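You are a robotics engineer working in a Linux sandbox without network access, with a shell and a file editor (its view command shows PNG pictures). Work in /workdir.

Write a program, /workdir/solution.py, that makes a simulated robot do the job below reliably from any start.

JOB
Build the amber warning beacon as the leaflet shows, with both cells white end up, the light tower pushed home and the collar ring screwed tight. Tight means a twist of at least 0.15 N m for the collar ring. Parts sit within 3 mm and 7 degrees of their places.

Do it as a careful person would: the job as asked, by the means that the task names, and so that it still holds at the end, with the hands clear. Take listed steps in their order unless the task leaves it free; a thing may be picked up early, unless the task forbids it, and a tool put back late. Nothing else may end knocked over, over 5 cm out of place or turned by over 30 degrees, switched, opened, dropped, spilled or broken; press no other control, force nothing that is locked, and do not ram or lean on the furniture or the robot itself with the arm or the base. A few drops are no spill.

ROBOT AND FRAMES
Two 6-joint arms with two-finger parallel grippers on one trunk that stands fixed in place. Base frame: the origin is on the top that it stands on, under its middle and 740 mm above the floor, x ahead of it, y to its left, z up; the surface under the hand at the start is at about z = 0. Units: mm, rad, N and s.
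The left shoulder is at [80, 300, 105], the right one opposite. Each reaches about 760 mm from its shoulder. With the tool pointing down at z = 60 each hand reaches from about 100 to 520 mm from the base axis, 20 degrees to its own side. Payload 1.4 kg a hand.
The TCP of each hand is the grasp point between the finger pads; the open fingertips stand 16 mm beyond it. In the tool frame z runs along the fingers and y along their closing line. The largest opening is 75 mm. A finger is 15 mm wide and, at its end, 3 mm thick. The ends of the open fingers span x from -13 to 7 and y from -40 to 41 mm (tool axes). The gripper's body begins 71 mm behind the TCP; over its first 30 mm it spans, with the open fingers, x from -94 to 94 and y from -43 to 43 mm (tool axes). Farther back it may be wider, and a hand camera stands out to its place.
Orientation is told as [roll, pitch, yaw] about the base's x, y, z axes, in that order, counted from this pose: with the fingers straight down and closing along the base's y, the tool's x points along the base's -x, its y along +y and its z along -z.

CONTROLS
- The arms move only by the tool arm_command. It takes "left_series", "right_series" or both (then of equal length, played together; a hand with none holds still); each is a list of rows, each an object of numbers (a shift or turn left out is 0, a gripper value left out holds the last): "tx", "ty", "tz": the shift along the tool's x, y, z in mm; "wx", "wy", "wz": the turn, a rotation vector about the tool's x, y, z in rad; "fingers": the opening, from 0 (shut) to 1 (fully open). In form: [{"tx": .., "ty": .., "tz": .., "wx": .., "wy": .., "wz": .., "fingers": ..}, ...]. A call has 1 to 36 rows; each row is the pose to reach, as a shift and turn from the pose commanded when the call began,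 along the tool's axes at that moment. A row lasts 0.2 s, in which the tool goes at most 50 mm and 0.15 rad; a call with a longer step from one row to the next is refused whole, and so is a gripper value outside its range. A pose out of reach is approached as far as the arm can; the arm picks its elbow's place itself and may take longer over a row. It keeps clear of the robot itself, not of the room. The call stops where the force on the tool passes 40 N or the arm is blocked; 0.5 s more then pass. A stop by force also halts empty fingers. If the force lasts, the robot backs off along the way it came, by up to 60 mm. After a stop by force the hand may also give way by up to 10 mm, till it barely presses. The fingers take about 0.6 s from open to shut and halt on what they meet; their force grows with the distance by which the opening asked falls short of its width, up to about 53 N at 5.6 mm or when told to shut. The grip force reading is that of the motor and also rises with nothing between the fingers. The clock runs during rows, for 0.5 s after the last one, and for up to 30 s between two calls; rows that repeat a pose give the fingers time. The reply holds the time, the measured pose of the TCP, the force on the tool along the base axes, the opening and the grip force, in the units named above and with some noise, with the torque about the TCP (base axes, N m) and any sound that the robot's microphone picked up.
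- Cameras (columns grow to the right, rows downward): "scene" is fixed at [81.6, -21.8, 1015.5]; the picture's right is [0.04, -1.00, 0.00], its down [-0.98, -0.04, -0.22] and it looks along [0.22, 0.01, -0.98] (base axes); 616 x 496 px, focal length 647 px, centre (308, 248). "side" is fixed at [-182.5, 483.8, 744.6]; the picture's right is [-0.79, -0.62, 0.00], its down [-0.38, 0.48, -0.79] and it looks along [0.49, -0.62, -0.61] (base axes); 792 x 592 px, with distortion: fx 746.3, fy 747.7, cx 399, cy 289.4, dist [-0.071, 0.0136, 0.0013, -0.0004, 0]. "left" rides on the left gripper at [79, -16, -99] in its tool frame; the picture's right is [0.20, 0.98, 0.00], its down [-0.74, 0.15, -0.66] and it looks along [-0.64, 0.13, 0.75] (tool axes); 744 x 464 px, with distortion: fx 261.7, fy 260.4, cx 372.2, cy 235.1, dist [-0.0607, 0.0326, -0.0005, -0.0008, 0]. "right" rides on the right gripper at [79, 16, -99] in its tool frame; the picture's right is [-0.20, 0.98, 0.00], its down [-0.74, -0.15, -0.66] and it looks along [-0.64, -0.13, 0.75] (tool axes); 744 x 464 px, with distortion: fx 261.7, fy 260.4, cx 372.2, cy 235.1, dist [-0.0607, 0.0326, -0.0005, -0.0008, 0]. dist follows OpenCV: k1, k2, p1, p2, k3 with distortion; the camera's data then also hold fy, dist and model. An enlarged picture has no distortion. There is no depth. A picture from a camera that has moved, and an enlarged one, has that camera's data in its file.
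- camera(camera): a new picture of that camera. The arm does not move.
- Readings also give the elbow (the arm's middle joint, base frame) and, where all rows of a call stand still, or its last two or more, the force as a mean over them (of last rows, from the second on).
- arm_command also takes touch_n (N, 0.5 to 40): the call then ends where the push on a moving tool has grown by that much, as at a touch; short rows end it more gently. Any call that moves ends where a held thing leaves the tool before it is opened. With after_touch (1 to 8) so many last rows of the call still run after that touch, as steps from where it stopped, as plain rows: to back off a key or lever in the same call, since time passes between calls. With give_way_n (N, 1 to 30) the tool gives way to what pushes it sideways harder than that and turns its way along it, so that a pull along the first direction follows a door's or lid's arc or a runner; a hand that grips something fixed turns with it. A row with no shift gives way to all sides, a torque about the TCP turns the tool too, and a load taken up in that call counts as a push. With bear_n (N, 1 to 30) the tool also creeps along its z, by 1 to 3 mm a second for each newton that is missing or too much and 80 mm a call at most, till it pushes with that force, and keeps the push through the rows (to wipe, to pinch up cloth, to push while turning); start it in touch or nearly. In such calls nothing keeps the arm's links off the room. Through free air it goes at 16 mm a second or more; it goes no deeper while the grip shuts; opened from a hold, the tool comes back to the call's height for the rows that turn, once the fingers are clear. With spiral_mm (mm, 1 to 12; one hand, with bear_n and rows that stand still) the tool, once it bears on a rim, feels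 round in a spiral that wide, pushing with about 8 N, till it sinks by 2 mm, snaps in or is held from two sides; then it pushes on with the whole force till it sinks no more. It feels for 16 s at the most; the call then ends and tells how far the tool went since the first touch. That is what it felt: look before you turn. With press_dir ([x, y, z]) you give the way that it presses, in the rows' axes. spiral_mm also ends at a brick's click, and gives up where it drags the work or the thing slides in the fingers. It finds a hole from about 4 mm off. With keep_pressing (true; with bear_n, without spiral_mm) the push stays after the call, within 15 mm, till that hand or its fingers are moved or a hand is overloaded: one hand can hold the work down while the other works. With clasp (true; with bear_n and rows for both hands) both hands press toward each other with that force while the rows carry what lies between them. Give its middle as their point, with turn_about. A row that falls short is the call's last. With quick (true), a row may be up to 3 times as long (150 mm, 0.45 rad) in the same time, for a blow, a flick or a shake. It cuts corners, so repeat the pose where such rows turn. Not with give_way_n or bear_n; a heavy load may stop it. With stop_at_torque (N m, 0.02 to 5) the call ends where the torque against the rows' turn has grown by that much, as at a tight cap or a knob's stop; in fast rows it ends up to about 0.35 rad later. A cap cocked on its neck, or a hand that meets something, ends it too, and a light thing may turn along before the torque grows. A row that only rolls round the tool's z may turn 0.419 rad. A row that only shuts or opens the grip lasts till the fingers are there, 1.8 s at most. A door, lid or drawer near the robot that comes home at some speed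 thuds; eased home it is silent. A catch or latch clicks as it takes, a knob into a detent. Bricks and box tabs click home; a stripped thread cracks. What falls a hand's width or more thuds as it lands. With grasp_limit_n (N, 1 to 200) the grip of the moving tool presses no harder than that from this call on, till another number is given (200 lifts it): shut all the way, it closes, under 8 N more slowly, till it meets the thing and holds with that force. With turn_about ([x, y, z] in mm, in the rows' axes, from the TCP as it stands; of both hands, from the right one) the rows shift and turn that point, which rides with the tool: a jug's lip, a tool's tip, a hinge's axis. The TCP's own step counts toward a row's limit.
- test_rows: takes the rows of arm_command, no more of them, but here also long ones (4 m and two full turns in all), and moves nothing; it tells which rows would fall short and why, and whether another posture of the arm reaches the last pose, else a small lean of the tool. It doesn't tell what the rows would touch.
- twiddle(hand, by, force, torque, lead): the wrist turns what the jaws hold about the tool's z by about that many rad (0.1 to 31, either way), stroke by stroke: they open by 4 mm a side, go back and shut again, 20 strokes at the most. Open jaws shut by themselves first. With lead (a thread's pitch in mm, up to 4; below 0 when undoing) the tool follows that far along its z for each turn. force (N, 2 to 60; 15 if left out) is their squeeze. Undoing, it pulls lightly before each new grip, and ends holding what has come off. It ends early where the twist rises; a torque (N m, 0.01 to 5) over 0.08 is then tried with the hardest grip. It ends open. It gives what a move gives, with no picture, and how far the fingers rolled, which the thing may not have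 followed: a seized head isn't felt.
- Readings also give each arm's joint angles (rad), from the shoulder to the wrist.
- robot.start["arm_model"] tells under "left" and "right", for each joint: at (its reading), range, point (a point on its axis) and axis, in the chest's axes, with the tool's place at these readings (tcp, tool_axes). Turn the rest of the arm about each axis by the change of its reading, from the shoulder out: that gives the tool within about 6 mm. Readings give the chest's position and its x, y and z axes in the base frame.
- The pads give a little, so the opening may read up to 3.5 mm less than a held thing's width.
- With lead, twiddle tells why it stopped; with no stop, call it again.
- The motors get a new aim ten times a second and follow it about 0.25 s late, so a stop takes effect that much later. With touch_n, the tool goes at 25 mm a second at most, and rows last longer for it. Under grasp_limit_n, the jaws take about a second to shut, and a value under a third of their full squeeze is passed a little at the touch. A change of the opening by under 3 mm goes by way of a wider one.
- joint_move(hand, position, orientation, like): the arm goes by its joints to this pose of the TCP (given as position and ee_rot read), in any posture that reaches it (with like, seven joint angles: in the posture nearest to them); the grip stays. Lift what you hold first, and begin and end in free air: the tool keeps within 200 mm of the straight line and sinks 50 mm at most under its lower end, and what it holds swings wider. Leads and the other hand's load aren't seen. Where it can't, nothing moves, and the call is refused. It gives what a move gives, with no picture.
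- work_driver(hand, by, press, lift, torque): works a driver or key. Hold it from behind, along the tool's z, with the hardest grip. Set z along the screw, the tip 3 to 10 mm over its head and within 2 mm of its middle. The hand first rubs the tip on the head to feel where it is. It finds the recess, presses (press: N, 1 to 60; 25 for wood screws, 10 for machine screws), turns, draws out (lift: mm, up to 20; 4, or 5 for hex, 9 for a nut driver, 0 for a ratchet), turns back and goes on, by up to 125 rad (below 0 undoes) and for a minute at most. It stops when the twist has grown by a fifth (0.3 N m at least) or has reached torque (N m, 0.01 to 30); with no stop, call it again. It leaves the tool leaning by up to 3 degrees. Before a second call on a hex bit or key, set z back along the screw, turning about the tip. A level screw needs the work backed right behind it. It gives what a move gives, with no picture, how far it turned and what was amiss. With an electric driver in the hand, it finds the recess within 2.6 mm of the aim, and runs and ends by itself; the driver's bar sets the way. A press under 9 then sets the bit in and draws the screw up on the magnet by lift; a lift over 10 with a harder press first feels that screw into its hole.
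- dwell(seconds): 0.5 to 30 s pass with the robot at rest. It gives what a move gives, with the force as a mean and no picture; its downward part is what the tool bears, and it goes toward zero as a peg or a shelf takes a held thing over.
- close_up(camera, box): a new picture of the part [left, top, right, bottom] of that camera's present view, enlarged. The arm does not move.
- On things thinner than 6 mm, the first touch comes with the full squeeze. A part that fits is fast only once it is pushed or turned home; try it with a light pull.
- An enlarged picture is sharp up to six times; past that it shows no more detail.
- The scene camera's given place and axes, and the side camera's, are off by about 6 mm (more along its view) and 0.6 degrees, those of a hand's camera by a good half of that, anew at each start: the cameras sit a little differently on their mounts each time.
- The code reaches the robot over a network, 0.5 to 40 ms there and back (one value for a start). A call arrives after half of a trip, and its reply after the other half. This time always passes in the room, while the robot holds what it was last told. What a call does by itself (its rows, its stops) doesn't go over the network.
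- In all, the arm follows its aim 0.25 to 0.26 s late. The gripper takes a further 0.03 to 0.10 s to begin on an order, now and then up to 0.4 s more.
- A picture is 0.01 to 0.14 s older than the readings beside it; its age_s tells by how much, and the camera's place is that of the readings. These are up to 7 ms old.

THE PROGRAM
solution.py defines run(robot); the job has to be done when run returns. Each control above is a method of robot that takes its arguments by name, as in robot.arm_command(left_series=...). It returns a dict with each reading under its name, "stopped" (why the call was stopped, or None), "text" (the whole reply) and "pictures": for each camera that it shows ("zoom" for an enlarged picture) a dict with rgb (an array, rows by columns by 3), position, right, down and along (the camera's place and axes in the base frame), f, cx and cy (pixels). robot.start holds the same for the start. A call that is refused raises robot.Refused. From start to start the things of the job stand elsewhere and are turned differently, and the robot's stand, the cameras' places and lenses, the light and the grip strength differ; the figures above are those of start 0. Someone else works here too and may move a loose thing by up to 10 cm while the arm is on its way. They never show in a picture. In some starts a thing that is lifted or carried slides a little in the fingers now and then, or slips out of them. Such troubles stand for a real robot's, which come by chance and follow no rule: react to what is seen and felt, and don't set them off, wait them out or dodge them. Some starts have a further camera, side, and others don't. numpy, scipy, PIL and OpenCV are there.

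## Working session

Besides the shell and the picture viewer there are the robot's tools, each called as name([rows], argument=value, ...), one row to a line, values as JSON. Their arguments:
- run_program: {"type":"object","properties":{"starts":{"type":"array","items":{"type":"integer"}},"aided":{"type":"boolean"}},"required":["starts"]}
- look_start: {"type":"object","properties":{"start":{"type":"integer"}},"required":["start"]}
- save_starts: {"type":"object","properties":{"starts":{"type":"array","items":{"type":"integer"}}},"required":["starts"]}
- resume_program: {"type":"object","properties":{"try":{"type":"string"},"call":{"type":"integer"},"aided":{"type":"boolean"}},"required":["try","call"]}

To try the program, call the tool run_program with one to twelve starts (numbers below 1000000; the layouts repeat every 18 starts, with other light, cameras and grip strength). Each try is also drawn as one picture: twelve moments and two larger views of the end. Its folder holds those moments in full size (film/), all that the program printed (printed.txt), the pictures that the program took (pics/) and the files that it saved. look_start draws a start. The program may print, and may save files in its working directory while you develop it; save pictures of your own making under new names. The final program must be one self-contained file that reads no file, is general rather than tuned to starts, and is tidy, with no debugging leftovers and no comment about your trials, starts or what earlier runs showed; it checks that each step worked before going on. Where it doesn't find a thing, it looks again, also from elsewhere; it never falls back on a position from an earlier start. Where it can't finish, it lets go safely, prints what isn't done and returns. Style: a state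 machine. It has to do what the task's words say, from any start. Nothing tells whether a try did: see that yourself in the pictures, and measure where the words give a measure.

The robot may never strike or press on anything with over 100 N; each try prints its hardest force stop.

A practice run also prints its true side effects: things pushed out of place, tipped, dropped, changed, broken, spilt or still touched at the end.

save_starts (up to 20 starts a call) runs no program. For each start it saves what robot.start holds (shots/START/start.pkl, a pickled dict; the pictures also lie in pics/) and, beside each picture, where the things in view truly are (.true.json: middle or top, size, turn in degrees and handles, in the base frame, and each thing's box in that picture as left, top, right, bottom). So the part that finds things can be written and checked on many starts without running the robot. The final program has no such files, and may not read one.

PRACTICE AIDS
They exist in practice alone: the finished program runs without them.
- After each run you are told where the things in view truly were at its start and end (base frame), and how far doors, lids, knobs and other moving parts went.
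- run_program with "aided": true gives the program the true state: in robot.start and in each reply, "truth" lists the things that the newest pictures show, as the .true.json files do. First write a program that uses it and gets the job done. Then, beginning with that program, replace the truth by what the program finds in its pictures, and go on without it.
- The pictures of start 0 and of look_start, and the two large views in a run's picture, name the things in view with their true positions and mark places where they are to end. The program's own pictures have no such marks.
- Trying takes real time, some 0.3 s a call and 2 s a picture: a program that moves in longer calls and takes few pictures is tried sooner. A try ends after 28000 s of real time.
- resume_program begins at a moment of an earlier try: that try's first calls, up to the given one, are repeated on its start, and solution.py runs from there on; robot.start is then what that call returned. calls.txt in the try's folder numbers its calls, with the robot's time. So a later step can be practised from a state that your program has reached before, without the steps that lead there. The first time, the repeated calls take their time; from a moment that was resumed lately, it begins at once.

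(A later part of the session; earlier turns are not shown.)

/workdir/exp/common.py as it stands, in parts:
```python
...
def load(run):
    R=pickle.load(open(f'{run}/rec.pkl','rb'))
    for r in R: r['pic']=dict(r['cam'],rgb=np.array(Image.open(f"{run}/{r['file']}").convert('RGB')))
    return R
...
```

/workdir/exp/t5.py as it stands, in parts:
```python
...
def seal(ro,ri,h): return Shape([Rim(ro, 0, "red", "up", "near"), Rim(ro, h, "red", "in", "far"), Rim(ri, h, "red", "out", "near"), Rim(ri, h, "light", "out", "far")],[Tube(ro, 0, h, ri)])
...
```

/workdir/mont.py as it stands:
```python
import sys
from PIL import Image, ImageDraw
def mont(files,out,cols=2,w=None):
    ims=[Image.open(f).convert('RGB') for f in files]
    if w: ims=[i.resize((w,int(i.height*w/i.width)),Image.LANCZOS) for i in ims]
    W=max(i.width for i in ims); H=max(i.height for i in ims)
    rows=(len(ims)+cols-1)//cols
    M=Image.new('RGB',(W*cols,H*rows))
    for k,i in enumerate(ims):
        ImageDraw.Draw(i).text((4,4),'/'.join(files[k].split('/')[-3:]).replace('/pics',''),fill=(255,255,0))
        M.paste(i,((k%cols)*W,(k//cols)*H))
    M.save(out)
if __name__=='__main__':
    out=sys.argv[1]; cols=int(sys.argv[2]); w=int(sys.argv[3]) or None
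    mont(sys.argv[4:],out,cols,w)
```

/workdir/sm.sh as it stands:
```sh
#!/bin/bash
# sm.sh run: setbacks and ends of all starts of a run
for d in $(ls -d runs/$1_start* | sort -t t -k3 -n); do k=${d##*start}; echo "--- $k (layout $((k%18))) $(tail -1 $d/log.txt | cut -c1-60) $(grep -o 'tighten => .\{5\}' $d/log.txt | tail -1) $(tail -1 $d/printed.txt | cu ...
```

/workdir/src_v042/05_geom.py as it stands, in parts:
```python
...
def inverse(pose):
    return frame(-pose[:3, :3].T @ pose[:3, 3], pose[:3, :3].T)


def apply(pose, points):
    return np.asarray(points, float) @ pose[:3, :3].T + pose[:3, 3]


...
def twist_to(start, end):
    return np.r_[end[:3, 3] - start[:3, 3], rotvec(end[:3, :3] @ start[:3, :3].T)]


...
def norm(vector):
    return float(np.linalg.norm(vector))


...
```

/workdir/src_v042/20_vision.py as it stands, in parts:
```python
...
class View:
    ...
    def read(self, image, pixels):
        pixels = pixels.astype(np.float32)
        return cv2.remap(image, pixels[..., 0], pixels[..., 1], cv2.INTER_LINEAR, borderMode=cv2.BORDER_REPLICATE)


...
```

```bash
cd /workdir && ./sm.sh 043 170 10
```

```text
--- 154 (layout 10) [586 802s] END cpu 368 tighten => 0.386 The beacon is built.
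[304 448s]  unseat the seal has not come off its boss | unseat:1890 < unseat:2266
--- 156 (layout 12) [628 846s] END cpu 265 tighten => 0.355 The beacon is built.
[213 318s]  fit no clear way for the right arm | route:1112 < travel:1122 < insert:1969
[214 325s]  fit no clear way for the right arm | route:1112 < travel:1122 < insert:1969
[239 360s]  fit no clear way for the right arm | route:1112 < travel:1122 < insert:1969
[240 368s]  fit no clear way for the right arm | route:1112 < travel:1122 < insert:1969
[324 470s]  check no clear way for the right arm | route:1112 < travel:1122 < visit:1815 < inspect:1825
[353 502s]  unseat the seal has not come off its boss | unseat:1890 < unseat:2266
--- 157 (layout 13) [534 729s] END cpu 258 tighten => 0.368 The beacon is built.
[228 333s]  fetch the right arm did not get there: it fell short | sweep:777 < travel:1124 < surround:1850 < pick:1866
[301 420s]  fetch the seal is not where it was expected | pick:1870 < carry_out:2291 < fetch:2280
--- 159 (layout 15) [453 644s] END cpu 225 tighten => 0.405 The beacon is built.
[162 241s]  fetch the tower is not where it was expected | must_see:1812 < surround:1852 < pick:1866
[168 261s]  measure the tower is not where it was expected | inspect:1834 < measure:2243
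--- 161 (layout 17) [491 651s] END cpu 181 tighten => 0.365 The beacon is built.
[229 312s]  fit the right arm did not get there: stopped in row 13 (right hand): the held thing left the tool; the commanded pose is now the measured one | sweep:777 < tr
[237 323s]  check the seal is not where it was expected | inspect:1834 < check:2332
--- 162 (layout 0) [519 741s] END cpu 263 tighten => 0.371 The beacon is built.
--- 164 (layout 2) [310 501s] END cpu 406  Not done: fitting the tower, fitting the seal, fitting the lens, fitti
[285 427s]  check the tower is not where it was expected | inspect:1834 < check:2332
[306 462s]  fetch the tower is not where it was expected | pick:1870 < carry_out:2291 < fetch:2280
[309 468s]  fetch no way to take the tower to its place | fetch:2279
[309 468s]  fetch no way to take the tower to its place | fetch:2279
[309 468s]  fetch no way to take the tower to its place | fetch:2279
[309 468s]  fetch no way to take the tower to its place | fetch:2279
[309 468s]  fetch no way to take the tower to its place | fetch:2279
--- 165 (layout 3) [536 616s] END cpu 325  Not done: fitting the seal, fitting the lens, fitting the collar, tigh
[242 348s]  fit the right arm did not get there: stopped in row 13 (right hand): the held thing left the tool; the commanded pose is now the measured one | sweep:777 < tr
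[250 360s]  measure the seal is not where it was expected | inspect:1834 < measure:2243
[296 389s]  search the seal is nowhere to be seen | search:2234
[344 430s]  search the seal is nowhere to be seen | search:2234
[392 476s]  search the seal is nowhere to be seen | search:2234
[439 519s]  search the seal is nowhere to be seen | search:2234
[488 558s]  search the seal is nowhere to be seen | search:2234
[535 602s]  search the seal is nowhere to be seen | search:2234
--- 166 (layout 4) [487 687s] END cpu 227 tighten => 0.427 The beacon is built.
--- 167 (layout 5) [477 672s] END cpu 196 tighten => 0.369 The beacon is built.
--- 168 (layout 6) [470 657s] END cpu 246 tighten => 0.390 The beacon is built.
--- 169 (layout 7) [657 731s] END cpu 461  Not done: fitting the seal, fitting the lens, fitting the collar, tigh
[237 349s]  unseat the seal has not come off its boss | unseat:1890 < unseat:2266
[322 432s]  fit the right hand did not get there: stopped in row 5 (right hand): the held thing left the tool; the commanded pose is now the measured one | glide:807 < in
[331 446s]  check the seal is not where it was expected | inspect:1834 < check:2332
[385 483s]  search the seal is nowhere to be seen | search:2234
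[440 530s]  search the seal is nowhere to be seen | search:2234
[494 578s]  search the seal is nowhere to be seen | search:2234
[548 626s]  search the seal is nowhere to be seen | search:2234
[602 671s]  search the seal is nowhere to be seen | search:2234
[656 715s]  search the seal is nowhere to be seen | search:2234
```

```bash
cd /workdir && for s in "161 222 240" "165 234 252" "169 308 333"; do set -- $s; echo "=== $1"; awk -F'[][ ]' -v a=$2 -v b=$3 '$2>=a && $2<=b' runs/043_start$1/log.txt | cut -c1-230; done
```

```text
=== 161
[222 303s]    arm r 2  F [-0.4, -0.7, 0.3] T [0.0, 0.0, 0.03] w 18.9 0.1  
[223 304s]    arm r 2  F [-0.1, -1.1, -0.5] T [0.0, -0.02, 0.01] w 18.9 0.1  
[224 304s] look seal q 1.00 n 141 moved [ 0.41 -0.83  0.44] [-0.   0.1  0. ] sd [1.5 1.5 1.4] -> [261.3  84.   16.6] yaw 0.7 tilt 0.1
[225 305s]    arm r 2  F [0.7, 0.0, 0.4] T [0.01, -0.02, -0.02] w 9.7 0.1  
[226 307s]    arm r 1 {'grasp_limit_n': 15} F [0.6, 1.3, 1.8] T [0.01, 0.04, -0.01] w 4.2 19.0  
[227 308s]    arm r 3  F [-0.4, -0.7, -0.6] T [0.0, -0.02, -0.01] w 4.1 18.2  
[228 308s] look seal q 0.99 n 116 moved [-0.82  1.21  0.11] [-0.2 -0.5  0. ] sd [0.6 2.5 2.5] -> [258.8  84.9  27.2] yaw 0.7 tilt 0.5
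[228 308s] STATE 228 fit
[228 308s] == FIT seal
[228 308s] INSERT right seal 22
[229 312s]    arm r 14  F [-0.2, -1.0, -0.4] T [-0.03, -0.01, -0.02] w 0.8 0.1 stopped in row 13 (right hand): the held thing left the tool; the commanded pose is now the measured one stopped in row 13 (right hand): the held thing
[229 312s] !! SETBACK fit the right arm did not get there: stopped in row 13 (right hand): the held thing left the tool; the commanded pose is now the measured one | sweep:777 < travel:1124 < insert:1969 < g:2473
[229 312s] == RECOVER seal
[230 313s]    arm r 2  F [0.3, 0.5, -0.2] T [0.02, 0.02, -0.03] w 7.6 0.0  
[231 314s]    arm r 1 {'grasp_limit_n': 200} F [0.2, 0.7, 0.5] T [0.0, 0.0, -0.02] w 7.6 0.2  
[231 314s] STATE 231 check
[231 314s] == CHECK seal
[231 314s] INSPECT base seal
[232 315s]    arm r 6  F [0.2, -0.1, -0.8] T [-0.02, 0.0, -0.01] w 75.0 0.0  
[233 315s] look base q 0.75 n 181 moved [ 1.14 -0.14  0.26] [ 0.2 -0.1  0.3] sd [1.6 1.6 1.4] -> [198.5 -28.3   0.3] yaw 40.0 tilt 0.2
[233 315s] look seal q 0.07 n 6 moved [ 1.54 -0.72  0.22] [-0.  -0.1 -0. ] sd [1. 1. 2.] -> [200.  -29.2  46.5] yaw -5.0 tilt 0.2
[233 315s] look seal q 0.27 n 29 moved [ -6.03 -10.07   0.15] [-5.6 -9.2 -0.6] sd [4. 4. 4.] -> [193.9 -39.3  46.7] yaw -5.6 tilt 10.9
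[234 319s]    arm r 10  F [-0.2, -0.3, -0.3] T [-0.03, -0.01, 0.03] w 75.0 0.1  
[235 319s] look base q 0.76 n 158 moved [-0.93  0.58 -0.33] [-0.   0.   0.6] sd [3.2 3.1 1.6] -> [196.8 -27.7  -0.3] yaw 40.5 tilt 0.0
[235 319s] look seal q 0.19 n 21 moved [-6.82 -0.53  0.83] [2.1 1.2 0. ] sd [2.8 2.8 2.1] -> [190.  -28.2  46.5] yaw -4.5 tilt 2.3
[235 319s] look seal q 0.20 n 22 moved [-0.52 -0.16  0.29] [0.  0.6 0. ] sd [4. 4. 4.] -> [189.5 -28.4  46.8] yaw -4.5 tilt 2.7
[236 323s]    arm r 12  F [-1.4, -2.4, -1.2] T [0.0, -0.04, 0.04] w 75.0 0.0  
[237 323s] look base q 0.81 n 168 moved [-0.52 -0.84  0.06] [-0.1  0.  24. ] sd [5.6 5.6 1.8] -> [197.1 -29.    0.1] yaw 64.0 tilt 0.1
[237 323s] look seal q 0.42 n 47 moved [-10.76   6.64   0.88] [-0.2 -0.5  0. ] sd [5.4 5.4 2.3] -> [186.3 -22.3  46.9] yaw 19.0 tilt 0.6
[237 323s] look seal q 0.41 n 46 moved [ 0.01 -0.06  0.45] [-2.7 -1.5 -0. ] sd [4. 4. 4.] -> [186.4 -22.4  47.4] yaw 18.9 tilt 3.6
[237 323s] !! SETBACK check the seal is not where it was expected | inspect:1834 < g:2473 < check:2332 < g:2523
[237 323s] == RECOVER seal
[237 323s] STATE 237 search
[237 323s] == SEARCH seal
=== 165
[234 339s]    arm r 4  F [-0.2, 1.4, 1.1] T [-0.02, 0.02, 0.02] w 18.6 0.0  
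[235 340s]    arm r 1  F [-0.4, -1.0, -0.1] T [-0.03, 0.0, 0.02] w 18.6 0.1  
[236 341s]    arm r 1  F [0.5, -1.0, 0.6] T [-0.02, -0.01, -0.01] w 18.6 0.1  
[237 341s] look seal q 0.99 n 141 moved [-0.28  0.02  0.53] [-0.  0.  0.] sd [1.5 1.5 1.4] -> [238.6  43.1  16.7] yaw 0.2 tilt 0.0
[238 342s]    arm r 2  F [0.1, 0.8, 0.7] T [-0.01, 0.0, -0.02] w 9.3 0.2  
[239 343s]    arm r 1 {'grasp_limit_n': 15} F [0.0, 0.4, 0.4] T [0.03, 0.0, 0.0] w 4.3 10.6  
[240 344s]    arm r 3  F [0.3, 1.9, -0.2] T [0.01, 0.0, 0.01] w 4.3 11.4  
[241 344s] look seal q 1.00 n 118 moved [-0.8   0.2   0.12] [-0.3 -0.2  0. ] sd [0.9 2.4 2.5] -> [237.9  42.9  27.3] yaw 0.2 tilt 0.7
[241 344s] STATE 241 fit
[241 344s] == FIT seal
[241 344s] INSERT right seal 28
[242 348s]    arm r 15  F [-0.8, -0.5, -1.1] T [-0.01, 0.0, -0.02] w 0.0 43.3 stopped in row 13 (right hand): the held thing left the tool; the commanded pose is now the measured one heard: thud | stopped in row 13 (right hand): t
[242 348s] !! SETBACK fit the right arm did not get there: stopped in row 13 (right hand): the held thing left the tool; the commanded pose is now the measured one | sweep:777 < travel:1124 < insert:1969 < g:2473
[242 348s] == RECOVER seal
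[243 349s]    arm r 2  F [-0.4, -1.2, 0.3] T [-0.04, 0.01, -0.01] w 8.1 0.1  
[244 350s]    arm r 1 {'grasp_limit_n': 200} F [-0.2, -0.2, -0.1] T [-0.02, 0.01, 0.01] w 8.1 0.1  
[244 350s] == MEASURE seal
[244 350s] INSPECT seal
[245 351s]    arm r 3  F [-0.5, 0.2, -0.6] T [0.01, -0.02, 0.06] w 75.0 0.0  
[246 351s] look seal q 0.07 n 13 moved [27.82 21.89  0.05] [ 0.  0. -0.] sd [12.2 12.1  1.5] -> [340.5 -68.3  25.1] yaw -21.7 tilt 0.0
[246 351s] look seal q 0.00 n 0 moved [29.56 17.66 -0.  ] [0. 0. 0.] sd [12.2 12.1  1.5] -> [342.3 -72.5  -0. ] yaw -21.7 tilt 0.0
[246 351s] look seal q 0.05 n 9 moved [33.78 14.3   0.04] [ 0.  0. -0.] sd [12.2 12.1  1.5] -> [346.5 -75.9  16. ] yaw -21.7 tilt 0.0
[246 351s] look seal q 0.08 n 14 moved [ 0.07 -0.47  0.19] [ 1.5  0.8 -0. ] sd [4. 4. 4.] -> [340.6 -68.8  25.2] yaw -21.7 tilt 1.7
[247 354s]    arm r 10  F [1.1, 1.0, 0.2] T [0.01, 0.03, 0.01] w 75.0 0.0  
[248 354s] look seal q 0.08 n 14 moved [ 6.69 29.68  0.62] [0.1 0.  0. ] sd [12.5 12.4  1.6] -> [319.4 -60.5  25.6] yaw -21.7 tilt 0.1
[248 354s] look seal q 0.01 n 1 moved [-4.62 -6.81 -0.05] [-0.  0.  0.] sd [12.5 12.4  1.6] -> [308.1 -97.   -0. ] yaw -21.7 tilt 0.0
[248 354s] look seal q 0.09 n 15 moved [20.96 31.26  0.41] [ 0. -0. -0.] sd [12.5 12.4  1.6] -> [333.7 -58.9  16.4] yaw -21.7 tilt 0.0
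[248 354s] look seal q 0.13 n 22 moved [6.1  1.58 1.27] [-0.7 12.3  0.1] sd [4. 4. 4.] -> [325.5 -58.9  26.9] yaw -21.6 tilt 12.3
[249 360s]    arm r 18  F [-0.8, 0.0, 0.3] T [-0.06, 0.04, 0.0] w 75.0 0.1  
[250 360s] look seal q 0.08 n 3 moved [ 14.59 -31.77   0.04] [0. 0. 0.] sd [13.3 13.2  1.8] -> [ 327.3 -121.9   25. ] yaw -21.7 tilt 0.0
[250 360s] look seal q 0.12 n 3 moved [22.73 -3.08 -0.01] [-0.  0. -0.] sd [13.3 13.2  1.8] -> [335.5 -93.3  -0. ] yaw -21.7 tilt 0.0
[250 360s] look seal q 0.17 n 4 moved [ 18.07 -23.95  -0.03] [0. 0. 0.] sd [13.3 13.2  1.8] -> [ 330.8 -114.1   16. ] yaw -21.7 tilt 0.0
[250 360s] look seal q 0.33 n 8 moved [ 1.28 -9.75 -0.03] [-14.2   1.1  -0.1] sd [4. 4. 4.] -> [ 332.1 -123.9   15.9] yaw -21.8 tilt 14.2
[250 360s] !! SETBACK measure the seal is not where it was expected | inspect:1834 < g:2473 < measure:2243 < g:2523
[250 360s] == RECOVER seal
[250 360s] STATE 250 search
[250 360s] == SEARCH seal
=== 169
[308 418s]    arm r 1  F [-0.1, -0.4, -0.1] T [0.02, -0.01, 0.0] w 18.2 0.1  
[309 419s]    arm r 1  F [0.1, -0.3, 0.3] T [-0.02, 0.05, -0.04] w 18.2 0.1  
[310 420s]    arm r 1  F [-0.9, -1.0, -0.3] T [0.01, -0.01, 0.0] w 18.2 0.1  
[311 420s]    arm r 1  F [0.6, 1.4, -0.2] T [-0.01, 0.05, 0.05] w 18.2 0.0  
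[312 421s]    arm r 1  F [0.9, 0.4, 0.7] T [0.0, 0.0, 0.04] w 18.2 0.1  
[313 421s] look seal q 0.97 n 144 moved [-0.83 -0.15  1.05] [-0.2  0.1 -0. ] sd [1.5 1.5 1.4] -> [250.3 -20.   17.2] yaw 3.1 tilt 0.3
[314 422s]    arm r 2  F [-0.4, -0.7, -0.4] T [0.03, 0.02, 0.04] w 8.5 0.1  
[315 424s]    arm r 1 {'grasp_limit_n': 15} F [0.0, 0.1, 1.1] T [0.0, 0.01, 0.03] w 4.2 17.5  
[316 425s]    arm r 3  F [-0.5, 0.0, -1.2] T [0.01, 0.01, 0.01] w 4.2 17.4  
[317 425s] look seal q 0.93 n 125 moved [ 0.41 -0.54  0.29] [ 0.6  0.4 -0. ] sd [2.4 1.  2.5] -> [249.6 -22.1  30.8] yaw 3.4 tilt 0.8
[317 425s] STATE 317 fit
[317 425s] == FIT seal
[317 425s] INSERT right seal 22
[318 428s]    arm r 12  F [0.7, 0.4, 0.2] T [0.0, 0.0, 0.03] w 4.2 17.1  
[318 428s] ALIGN right seal 64 1.5
[319 428s] look base q 0.83 n 203 moved [ 0.91 -0.94  0.15] [-0.1 -0.1  0.3] sd [1.6 1.6 1.4] -> [ 251.1 -195.6    0.2] yaw 58.5 tilt 0.1
[319 428s] look seal q 0.86 n 116 moved [ 0.09  0.3  -0.74] [0.7 0.8 0. ] sd [2.2 1.3 2.5] -> [ 249.5 -194.4  112. ] yaw 13.4 tilt 1.2
[319 428s]   off seal away -1.10 side 1.58 h 66.36 [-0.   0.8 -0.2]
[320 430s]    arm r 1  F [-0.4, 0.1, -0.2] T [0.0, 0.03, -0.01] w 4.2 17.7  
[321 430s] look base q 0.85 n 208 moved [ 0.61 -0.14  0.24] [ 0.  -0.1  0.4] sd [1.5 1.5 1.4] -> [ 251.1 -195.1    0.3] yaw 58.7 tilt 0.1
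[321 430s] look seal q 0.84 n 114 moved [ 0.29  0.18 -0.56] [0.8 0.1 0. ] sd [2.2 1.3 2.5] -> [ 250.9 -194.6  110.6] yaw 13.5 tilt 0.9
[321 430s]   off seal away -0.22 side 0.36 h 64.88 [ 0.1 -0.1 -0.2]
[322 432s]    arm r 7  F [-0.2, -0.3, -0.4] T [0.0, 0.01, 0.03] w 0.0 40.0 stopped in row 5 (right hand): the held thing left the tool; the commanded pose is now the measured one stopped in row 5 (right hand): the held thing left 
[322 432s] !! SETBACK fit the right hand did not get there: stopped in row 5 (right hand): the held thing left the tool; the commanded pose is now the measured one | glide:807 < insert:1971 < g:2473 < fit:2309
[322 432s] == RECOVER seal
[323 434s]    arm r 2  F [-0.6, -0.2, -0.5] T [0.0, 0.01, 0.01] w 8.1 0.0  
[324 434s]    arm r 1 {'grasp_limit_n': 200} F [-0.1, -0.1, -1.0] T [0.02, 0.02, 0.03] w 8.1 0.0  
[325 435s]    arm r 2  F [-1.0, -0.1, -1.1] T [0.0, -0.03, 0.01] w 8.1 0.1  
[325 435s] STATE 325 check
[325 435s] == CHECK seal
[325 435s] INSPECT base seal
[326 436s]    arm r 3  F [-0.2, 0.2, 0.1] T [-0.03, -0.05, 0.0] w 75.0 0.1  
[327 436s] look base q 0.66 n 149 moved [-1.16  0.61  1.23] [-0.2 -0.1  0.4] sd [1.5 1.5 1.4] -> [ 249.5 -194.3    1.3] yaw 58.8 tilt 0.2
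[327 436s] look seal q 0.26 n 29 moved [0.08 0.43 0.98] [-0.3 -0.4  0. ] sd [1. 1. 2.] -> [ 249.5 -193.7   48.2] yaw 13.8 tilt 0.7
[327 436s] look seal q 0.32 n 32 moved [1.38 4.7  0.32] [-17.7   3.1   1.6] sd [4. 4. 4.] -> [ 250.9 -189.    48.6] yaw 15.5 tilt 18.4
[328 440s]    arm r 8  F [1.2, 1.2, 2.2] T [-0.05, -0.01, 0.01] w 75.0 0.0  
[329 440s] look base q 0.78 n 177 moved [ 1.22 -0.33  0.81] [-0.1 -0.3  1.2] sd [3.1 3.1 1.6] -> [ 251.7 -195.2    0.9] yaw 59.7 tilt 0.4
[329 440s] look seal q 0.33 n 25 moved [ 3.75  0.34 -0.66] [-0.1 -0.6  0. ] sd [2.8 2.8 2.1] -> [ 255.2 -194.6   46.2] yaw 14.7 tilt 0.9
[329 440s] look seal q 0.51 n 43 moved [ 5.92 -2.01  2.63] [-19.2  -4.9   0.4] sd [4. 4. 4.] -> [ 261.1 -196.6   48.8] yaw 15.3 tilt 20.4
[330 446s]    arm r 14  F [0.8, 0.0, 1.5] T [-0.02, 0.05, 0.0] w 75.0 0.0  
[331 446s] look base q 0.75 n 176 moved [0.42 1.39 0.42] [0.3 0.3 2.5] sd [5.6 5.6 1.8] -> [ 251.  -193.5    0.5] yaw 61.3 tilt 0.4
[331 446s] look seal q 0.29 n 33 moved [ -7.67 -14.65  -1.01] [-0.8  0.2  0. ] sd [5.4 5.4 2.3] -> [ 243.6 -208.3   45.5] yaw 16.3 tilt 0.8
[331 446s] look seal q 0.38 n 44 moved [-0.94 -1.92 -0.33] [-6.4  2.8 -0.4] sd [4. 4. 4.] -> [ 242.7 -210.2   45.2] yaw 15.9 tilt 7.8
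[331 446s] !! SETBACK check the seal is not where it was expected | inspect:1834 < g:2473 < check:2332 < g:2523
[331 446s] == RECOVER seal
[331 446s] STATE 331 search
[331 446s] == SEARCH seal
```

```bash
cd /workdir && cat > exp/a25.py <<'E'
exec(open('/workdir/exp/common.py').read())
for d in sorted(glob.glob('/workdir/runs/04[23]_start*')):
    R=pickle.load(open(d+'/rec.pkl','rb')); prev=None; out=[]; seal=[]
    for r in R:
        if not r['held']: prev=None; continue
        fs=[f for f in r['fits'] if f['kind']==r['held'] and f['quality']>0.5]
        if not fs: continue
        f=fs[-1]; loc=inverse(r['tool'])@f['pose']
        if r['held']=='seal':
            # the wall between the fingers
            pts=apply(loc,[[22.7*np.cos(a),22.7*np.sin(a),2] for a in np.arange(0,6.28,.02)]); p=pts[np.argmin(np.hypot(pts[:,0]-1,pts[:,1]))]
            seal.append('%s:%.1f'%(r['name'][:3],16-p[2]))
        if prev is not None:
            t=twist_to(prev,loc)
            if norm(t[:3])>1.6: out.append('%s %s'%(r['name'][:3]+r['held'],t[:3].round(1)))
        prev=loc
    print(d[-3:],out); print('     seal depth',' '.join(seal))
E
python exp/a25.py
```

```text
152 ['190tower [ 0.5  0.2 -2.5]', '194tower [-0.9  0.2  1.6]']
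     seal depth 302:2.0 304:2.1 306:1.4 308:1.2 310:1.8 312:1.8 314:1.7
153 ['061cell [-1.3 -0.4  1. ]', '095cell [-1.8 -0.1  2.1]']
     seal depth 203:2.7 205:2.7 207:2.7 209:3.0 211:2.9 213:2.9 215:2.5 217:2.9 219:2.8 221:3.0
155 ['158cell [ 0.4 -1.8 -2. ]', '160cell [-0.9  1.7  2.5]', '392lens [-2.  -0.4  0.5]', '418collar [-1.5 -0.1  1.1]']
     seal depth 324:-0.9 326:-0.7 328:0.3 330:0.4 332:0.7 334:0.6 336:0.5 338:0.4
158 ['246tower [ 1.5  0.5 -1.2]', '250tower [3.8 1.8 1.8]', '252tower [-3.6 -1.9 -1.9]', '254tower [3.7 1.8 1.7]', '256tower [-3.6 -1.8 -1.7]', '258tower [3.5 1.8 2. ]', '260tower [-3.4 -1.9 -1.8]', '262tower [3.5 1.9 1.6]']
     seal depth 326:1.3 328:1.1 330:1.1 332:0.6 334:1.2 336:1.1 338:1.2
160 ['112cell [1.  3.5 1.9]', '114cell [-1.4 -3.3 -1.9]', '120cell [-0.2 -0.1  2. ]', '150cell [ 0.1 -0.3 -1.9]', '152cell [-0.1  0.4  1.8]', '166cell [ 0.3 -0.3 -2.6]', '168cell [-0.3  0.3  2.5]', '312tower [ 7.2 -2.1  0. ]', '314tower [-6.4  2.4 -1. ]', '318tower [ 2.3 -5.4  5. ]', '472lens [-2.  -0.5  0.5]']
     seal depth 414:1.9 416:0.7 418:0.8 420:1.9 422:2.0 424:2.0
163 ['170board [-0.4  0.4  2.3]', '244tower [ 1.1  0.5 -1.4]']
     seal depth 296:2.6 298:2.5 300:2.8 302:1.6 304:1.8 306:2.5 308:2.4 310:1.8
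154 ['272tower [3.  2.3 1.4]', '274tower [ 2.2 -3.4  2.8]']
     seal depth 350:0.7 352:0.9 354:0.9 356:2.1 358:1.7 360:1.8 362:1.1
156 ['149cell [-3.3 -1.2  4.3]', '310tower [-1.4 -0.9  1.1]', '401seal [-0.3 -0.1  1.6]']
     seal depth 399:0.5 401:-0.9 403:-0.3 405:-0.1 407:-0.1 409:-0.0 411:-0.0
157 ['211board [-0.3 -0.   4. ]', '241tower [ 4.7 -0.9  1.9]']
     seal depth 319:0.0 321:-0.1 323:-0.7 325:-0.0 327:-0.7 329:-0.1 331:-0.1
159 ['124cell [-1.3 -0.8  1.1]', '297lens [-2.  -0.4  0.5]']
     seal depth 251:0.0 253:-0.2 255:-0.0 257:0.4
161 ['109cell [-1.3 -0.4  1.7]', '154tower [ 1.4  1.4 -2.1]', '162tower [1.3 1.5 3.6]', '164tower [-1.3 -1.5 -3.5]']
     seal depth 228:1.1 273:1.6 275:1.7 277:1.1 279:1.1 281:1.0 283:1.2
162 ['224tower [ 1.5  0.8 -0.4]']
     seal depth 283:1.0 285:-0.1 287:-0.2 289:1.0 291:1.2 293:1.1 295:1.3
164 []
     seal depth 
165 ['187tower [ 3.2 -3.8  3.6]']
     seal depth 241:2.4
166 ['194tower [ 1.2  1.1 -2.4]', '313lens [-2.  -0.8  0.6]']
     seal depth 252:1.6 254:0.9 256:0.9 258:1.8 260:1.9 262:1.6 264:1.8
167 ['116cell [-1.3 -0.5  0.9]', '325lens [3.5 1.1 0.1]']
     seal depth 246:1.0 248:0.7 250:0.8 252:1.1 254:1.0 256:1.0 258:1.0 260:1.0
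168 ['112cell [-1.1 -0.3  1.8]', '146cell [-2.9 -0.8 -0.9]', '310lens [-2.3 -0.7  0.5]']
     seal depth 246:2.2 248:1.9 250:1.9 252:2.1 254:2.1 256:2.1 258:2.1
169 []
     seal depth 317:1.7 319:0.5 321:0.5
```

```bash
cd /workdir && ls runs/043_start169/my | sed -n '/^31[0-9]/p;/^32[0-9]/p;/^33[0-1]/p'; python mont.py pics/m1.png 2 700 runs/043_start169/my/313_seal.jpg runs/043_start169/my/317_seal.jpg runs/043_start169/my/321_base_seal.jpg runs/043_start169/my/327_base_seal.jpg runs/043_start169/my/329_base_seal.jpg runs/043_start169/my/331_base_seal.jpg
```

```text
313_seal.jpg
317_seal.jpg
319_base_seal.jpg
321_base_seal.jpg
327_base_seal.jpg
329_base_seal.jpg
331_base_seal.jpg
```

View /workdir/pics/m1.png

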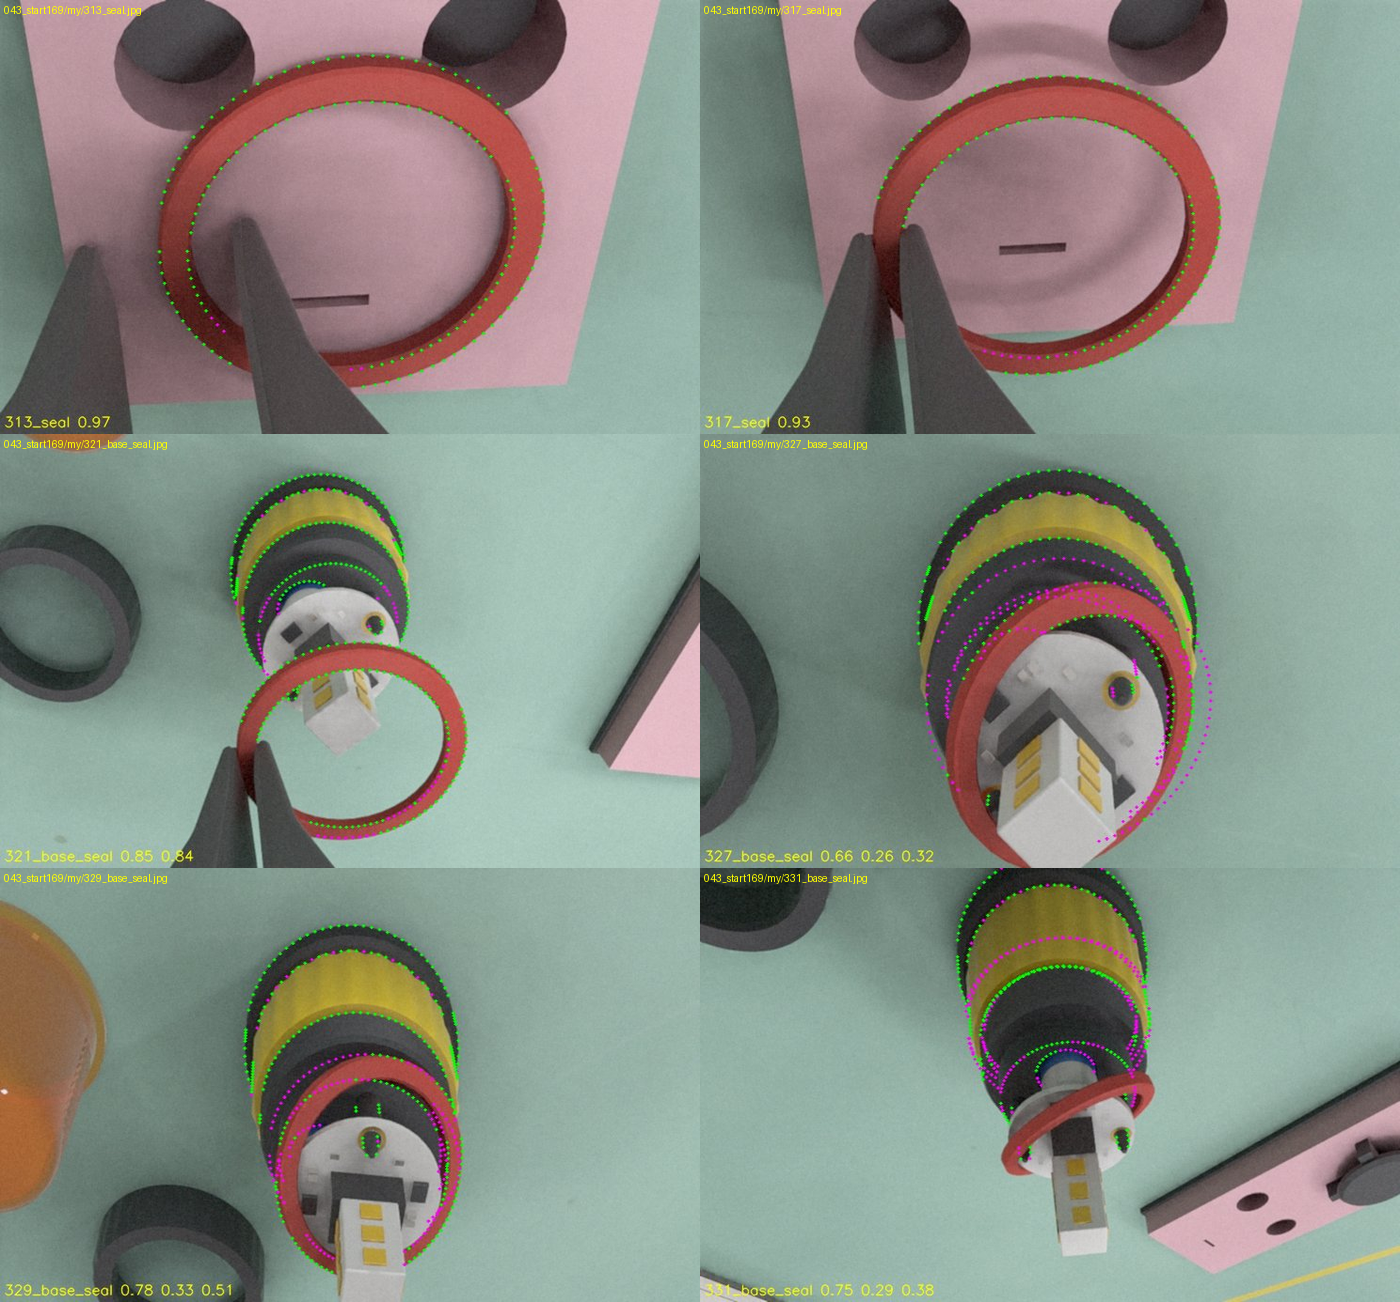

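```bash
cd /workdir && cat exp/r1.py; cat build.sh; cat exp/e11.py | head -60; ls runs/043_start169/*.pkl; grep -n "^31[5-9]\|^32[0-3]" runs/043_start169/calls.txt | cut -c1-200
```

```text
RESUME='/workdir/runs/036_start146/state_308.pkl'
Hands.pinched=49.0
_dec=Job.decide
def decide(self):
    if self.world.part('seal').fitted: shot(self.hands.link,'end',self.base.pose[:3,3]+[0,0,50],cams=('scene',)); return None
    return _dec(self)
Job.decide=decide
#!/bin/bash
# build.sh [dev file]: concatenates src into solution.py; a dev file is appended for practice runs
cd /workdir
cat src/[0-9]*.py | python -c "import sys;print(sys.stdin.read().rstrip())" > solution.py
for f in "$@"; do echo >> solution.py; echo >> solution.py; cat "$f" >> solution.py; done
python -m py_compile solution.py && wc -l solution.py
def run(robot):
    job=Job(Counting(robot)); H=job.hands; arm=H.arms[0]; seal=job.world.part('seal'); link=H.link
    def slide(d0):
        got,=H.look(arm,seal,astray=3)
        if got is None: raise Missing(seal)
        return '%.1f(%.1f)'%(seal.local[2,3]-d0,arm.grip_force)
    def tour(stride,swing):
        here=arm.pose; c=seal.pose[:3,3]; path=[arm.joints]
        for p in (shifted(here,UP*50),shifted(upright(c,0.5)@frame(-c)@here,[15,15,70]),shifted(upright(c,-0.5)@frame(-c)@here,[-15,-15,70]),shifted(here,UP*50),here):
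            q=arm.joints_for(p)
            if q is not None: path+=list(np.linspace(path[-1],q,arm.effort(path[-1],q,stride,swing)+1)[1:])
        arm.play(path[1:])
    try:
        job.begin(); T=robot.start['truth']; T=T['things'] if isinstance(T,dict) else T
        job.survey.locate(); H.inspect(seal); H.inspect(job.world.holder)
        home=upright(seal.pose[:3,3],0); table=None; rng=np.random.default_rng(3)
        for n in range(13):
            out=[]
            try:
                if seal.lost: job.survey.locate()
                if seal.rough: H.inspect(seal)
                where=ps(seal.pose); cost,_,grasp=H.planner.picks(seal,[arm])[0]; c0=DEV['calls']; out.append('from %s cost %.1f'%(where,cost))
                if cost==np.inf: log('RES no grasp',where); break
                H.pick(arm,seal,grasp); d0=H.grip[2,3]; out.append('calls %d depth %.1f f %.1f'%(DEV['calls']-c0,16-d0,arm.grip_force))
                for k in rng.permutation(3):
                    if k==0: link.call('dwell',seconds=8)
                    if k==1: tour(8,0.04)
                    if k==2: tour(30,0.12)
                    out.append(('still','gentle','normal')[k]+' '+slide(d0)); d0=seal.local[2,3]
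                    if d0>15 and seal.pose[2,3]>33: break
                if n<6: H.put_down(arm,upright(home[:3,3],yaw_of(seal.pose)))
                else:
                    if table is None: table=H.planner.aside(arm,seal); table[2,3]=max(16-seal.local[2,3]+1.3,0)
                    H.put_down(arm,table); table[2,3]=0; seal.rest(seal.pose,ROUGH)
            except Setback as e:
                out.append('SETBACK %s'%e); job.setback=e
                try: job.recover()
                except Setback as e: out.append('AGAIN %s'%e)
                if arm.held:
                    try: job.set_aside()
                    except Setback as e: out.append('ASIDE %s'%e); job.setback=e; job.recover()
            log('RES',' | '.join(out))
    except Exception: log(traceback.format_exc()); print(traceback.format_exc()[-300:])
runs/043_start169/rec.pkl
runs/043_start169/state_104.pkl
runs/043_start169/state_116.pkl
runs/043_start169/state_118.pkl
runs/043_start169/state_130.pkl
runs/043_start169/state_148.pkl
runs/043_start169/state_150.pkl
runs/043_start169/state_162.pkl
runs/043_start169/state_182.pkl
runs/043_start169/state_184.pkl
runs/043_start169/state_195.pkl
runs/043_start169/state_211.pkl
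runs/043_start169/state_213.pkl
runs/043_start169/state_243.pkl
runs/043_start169/state_301.pkl
runs/043_start169/state_317.pkl
runs/043_start169/state_325.pkl
runs/043_start169/state_331.pkl
runs/043_start169/state_385.pkl
runs/043_start169/state_440.pkl
runs/043_start169/state_494.pkl
runs/043_start169/state_548.pkl
runs/043_start169/state_602.pkl
runs/043_start169/state_69.pkl
runs/043_start169/state_92.pkl
315:315 423.5 s arm_command
316:316 424.6 s arm_command
317:317 424.6 s close_up
318:318 428.2 s arm_command
319:319 428.2 s close_up
320:320 430.0 s arm_command
321:321 430.0 s close_up
322:322 432.5 s arm_command
323:323 433.6 s arm_command
```

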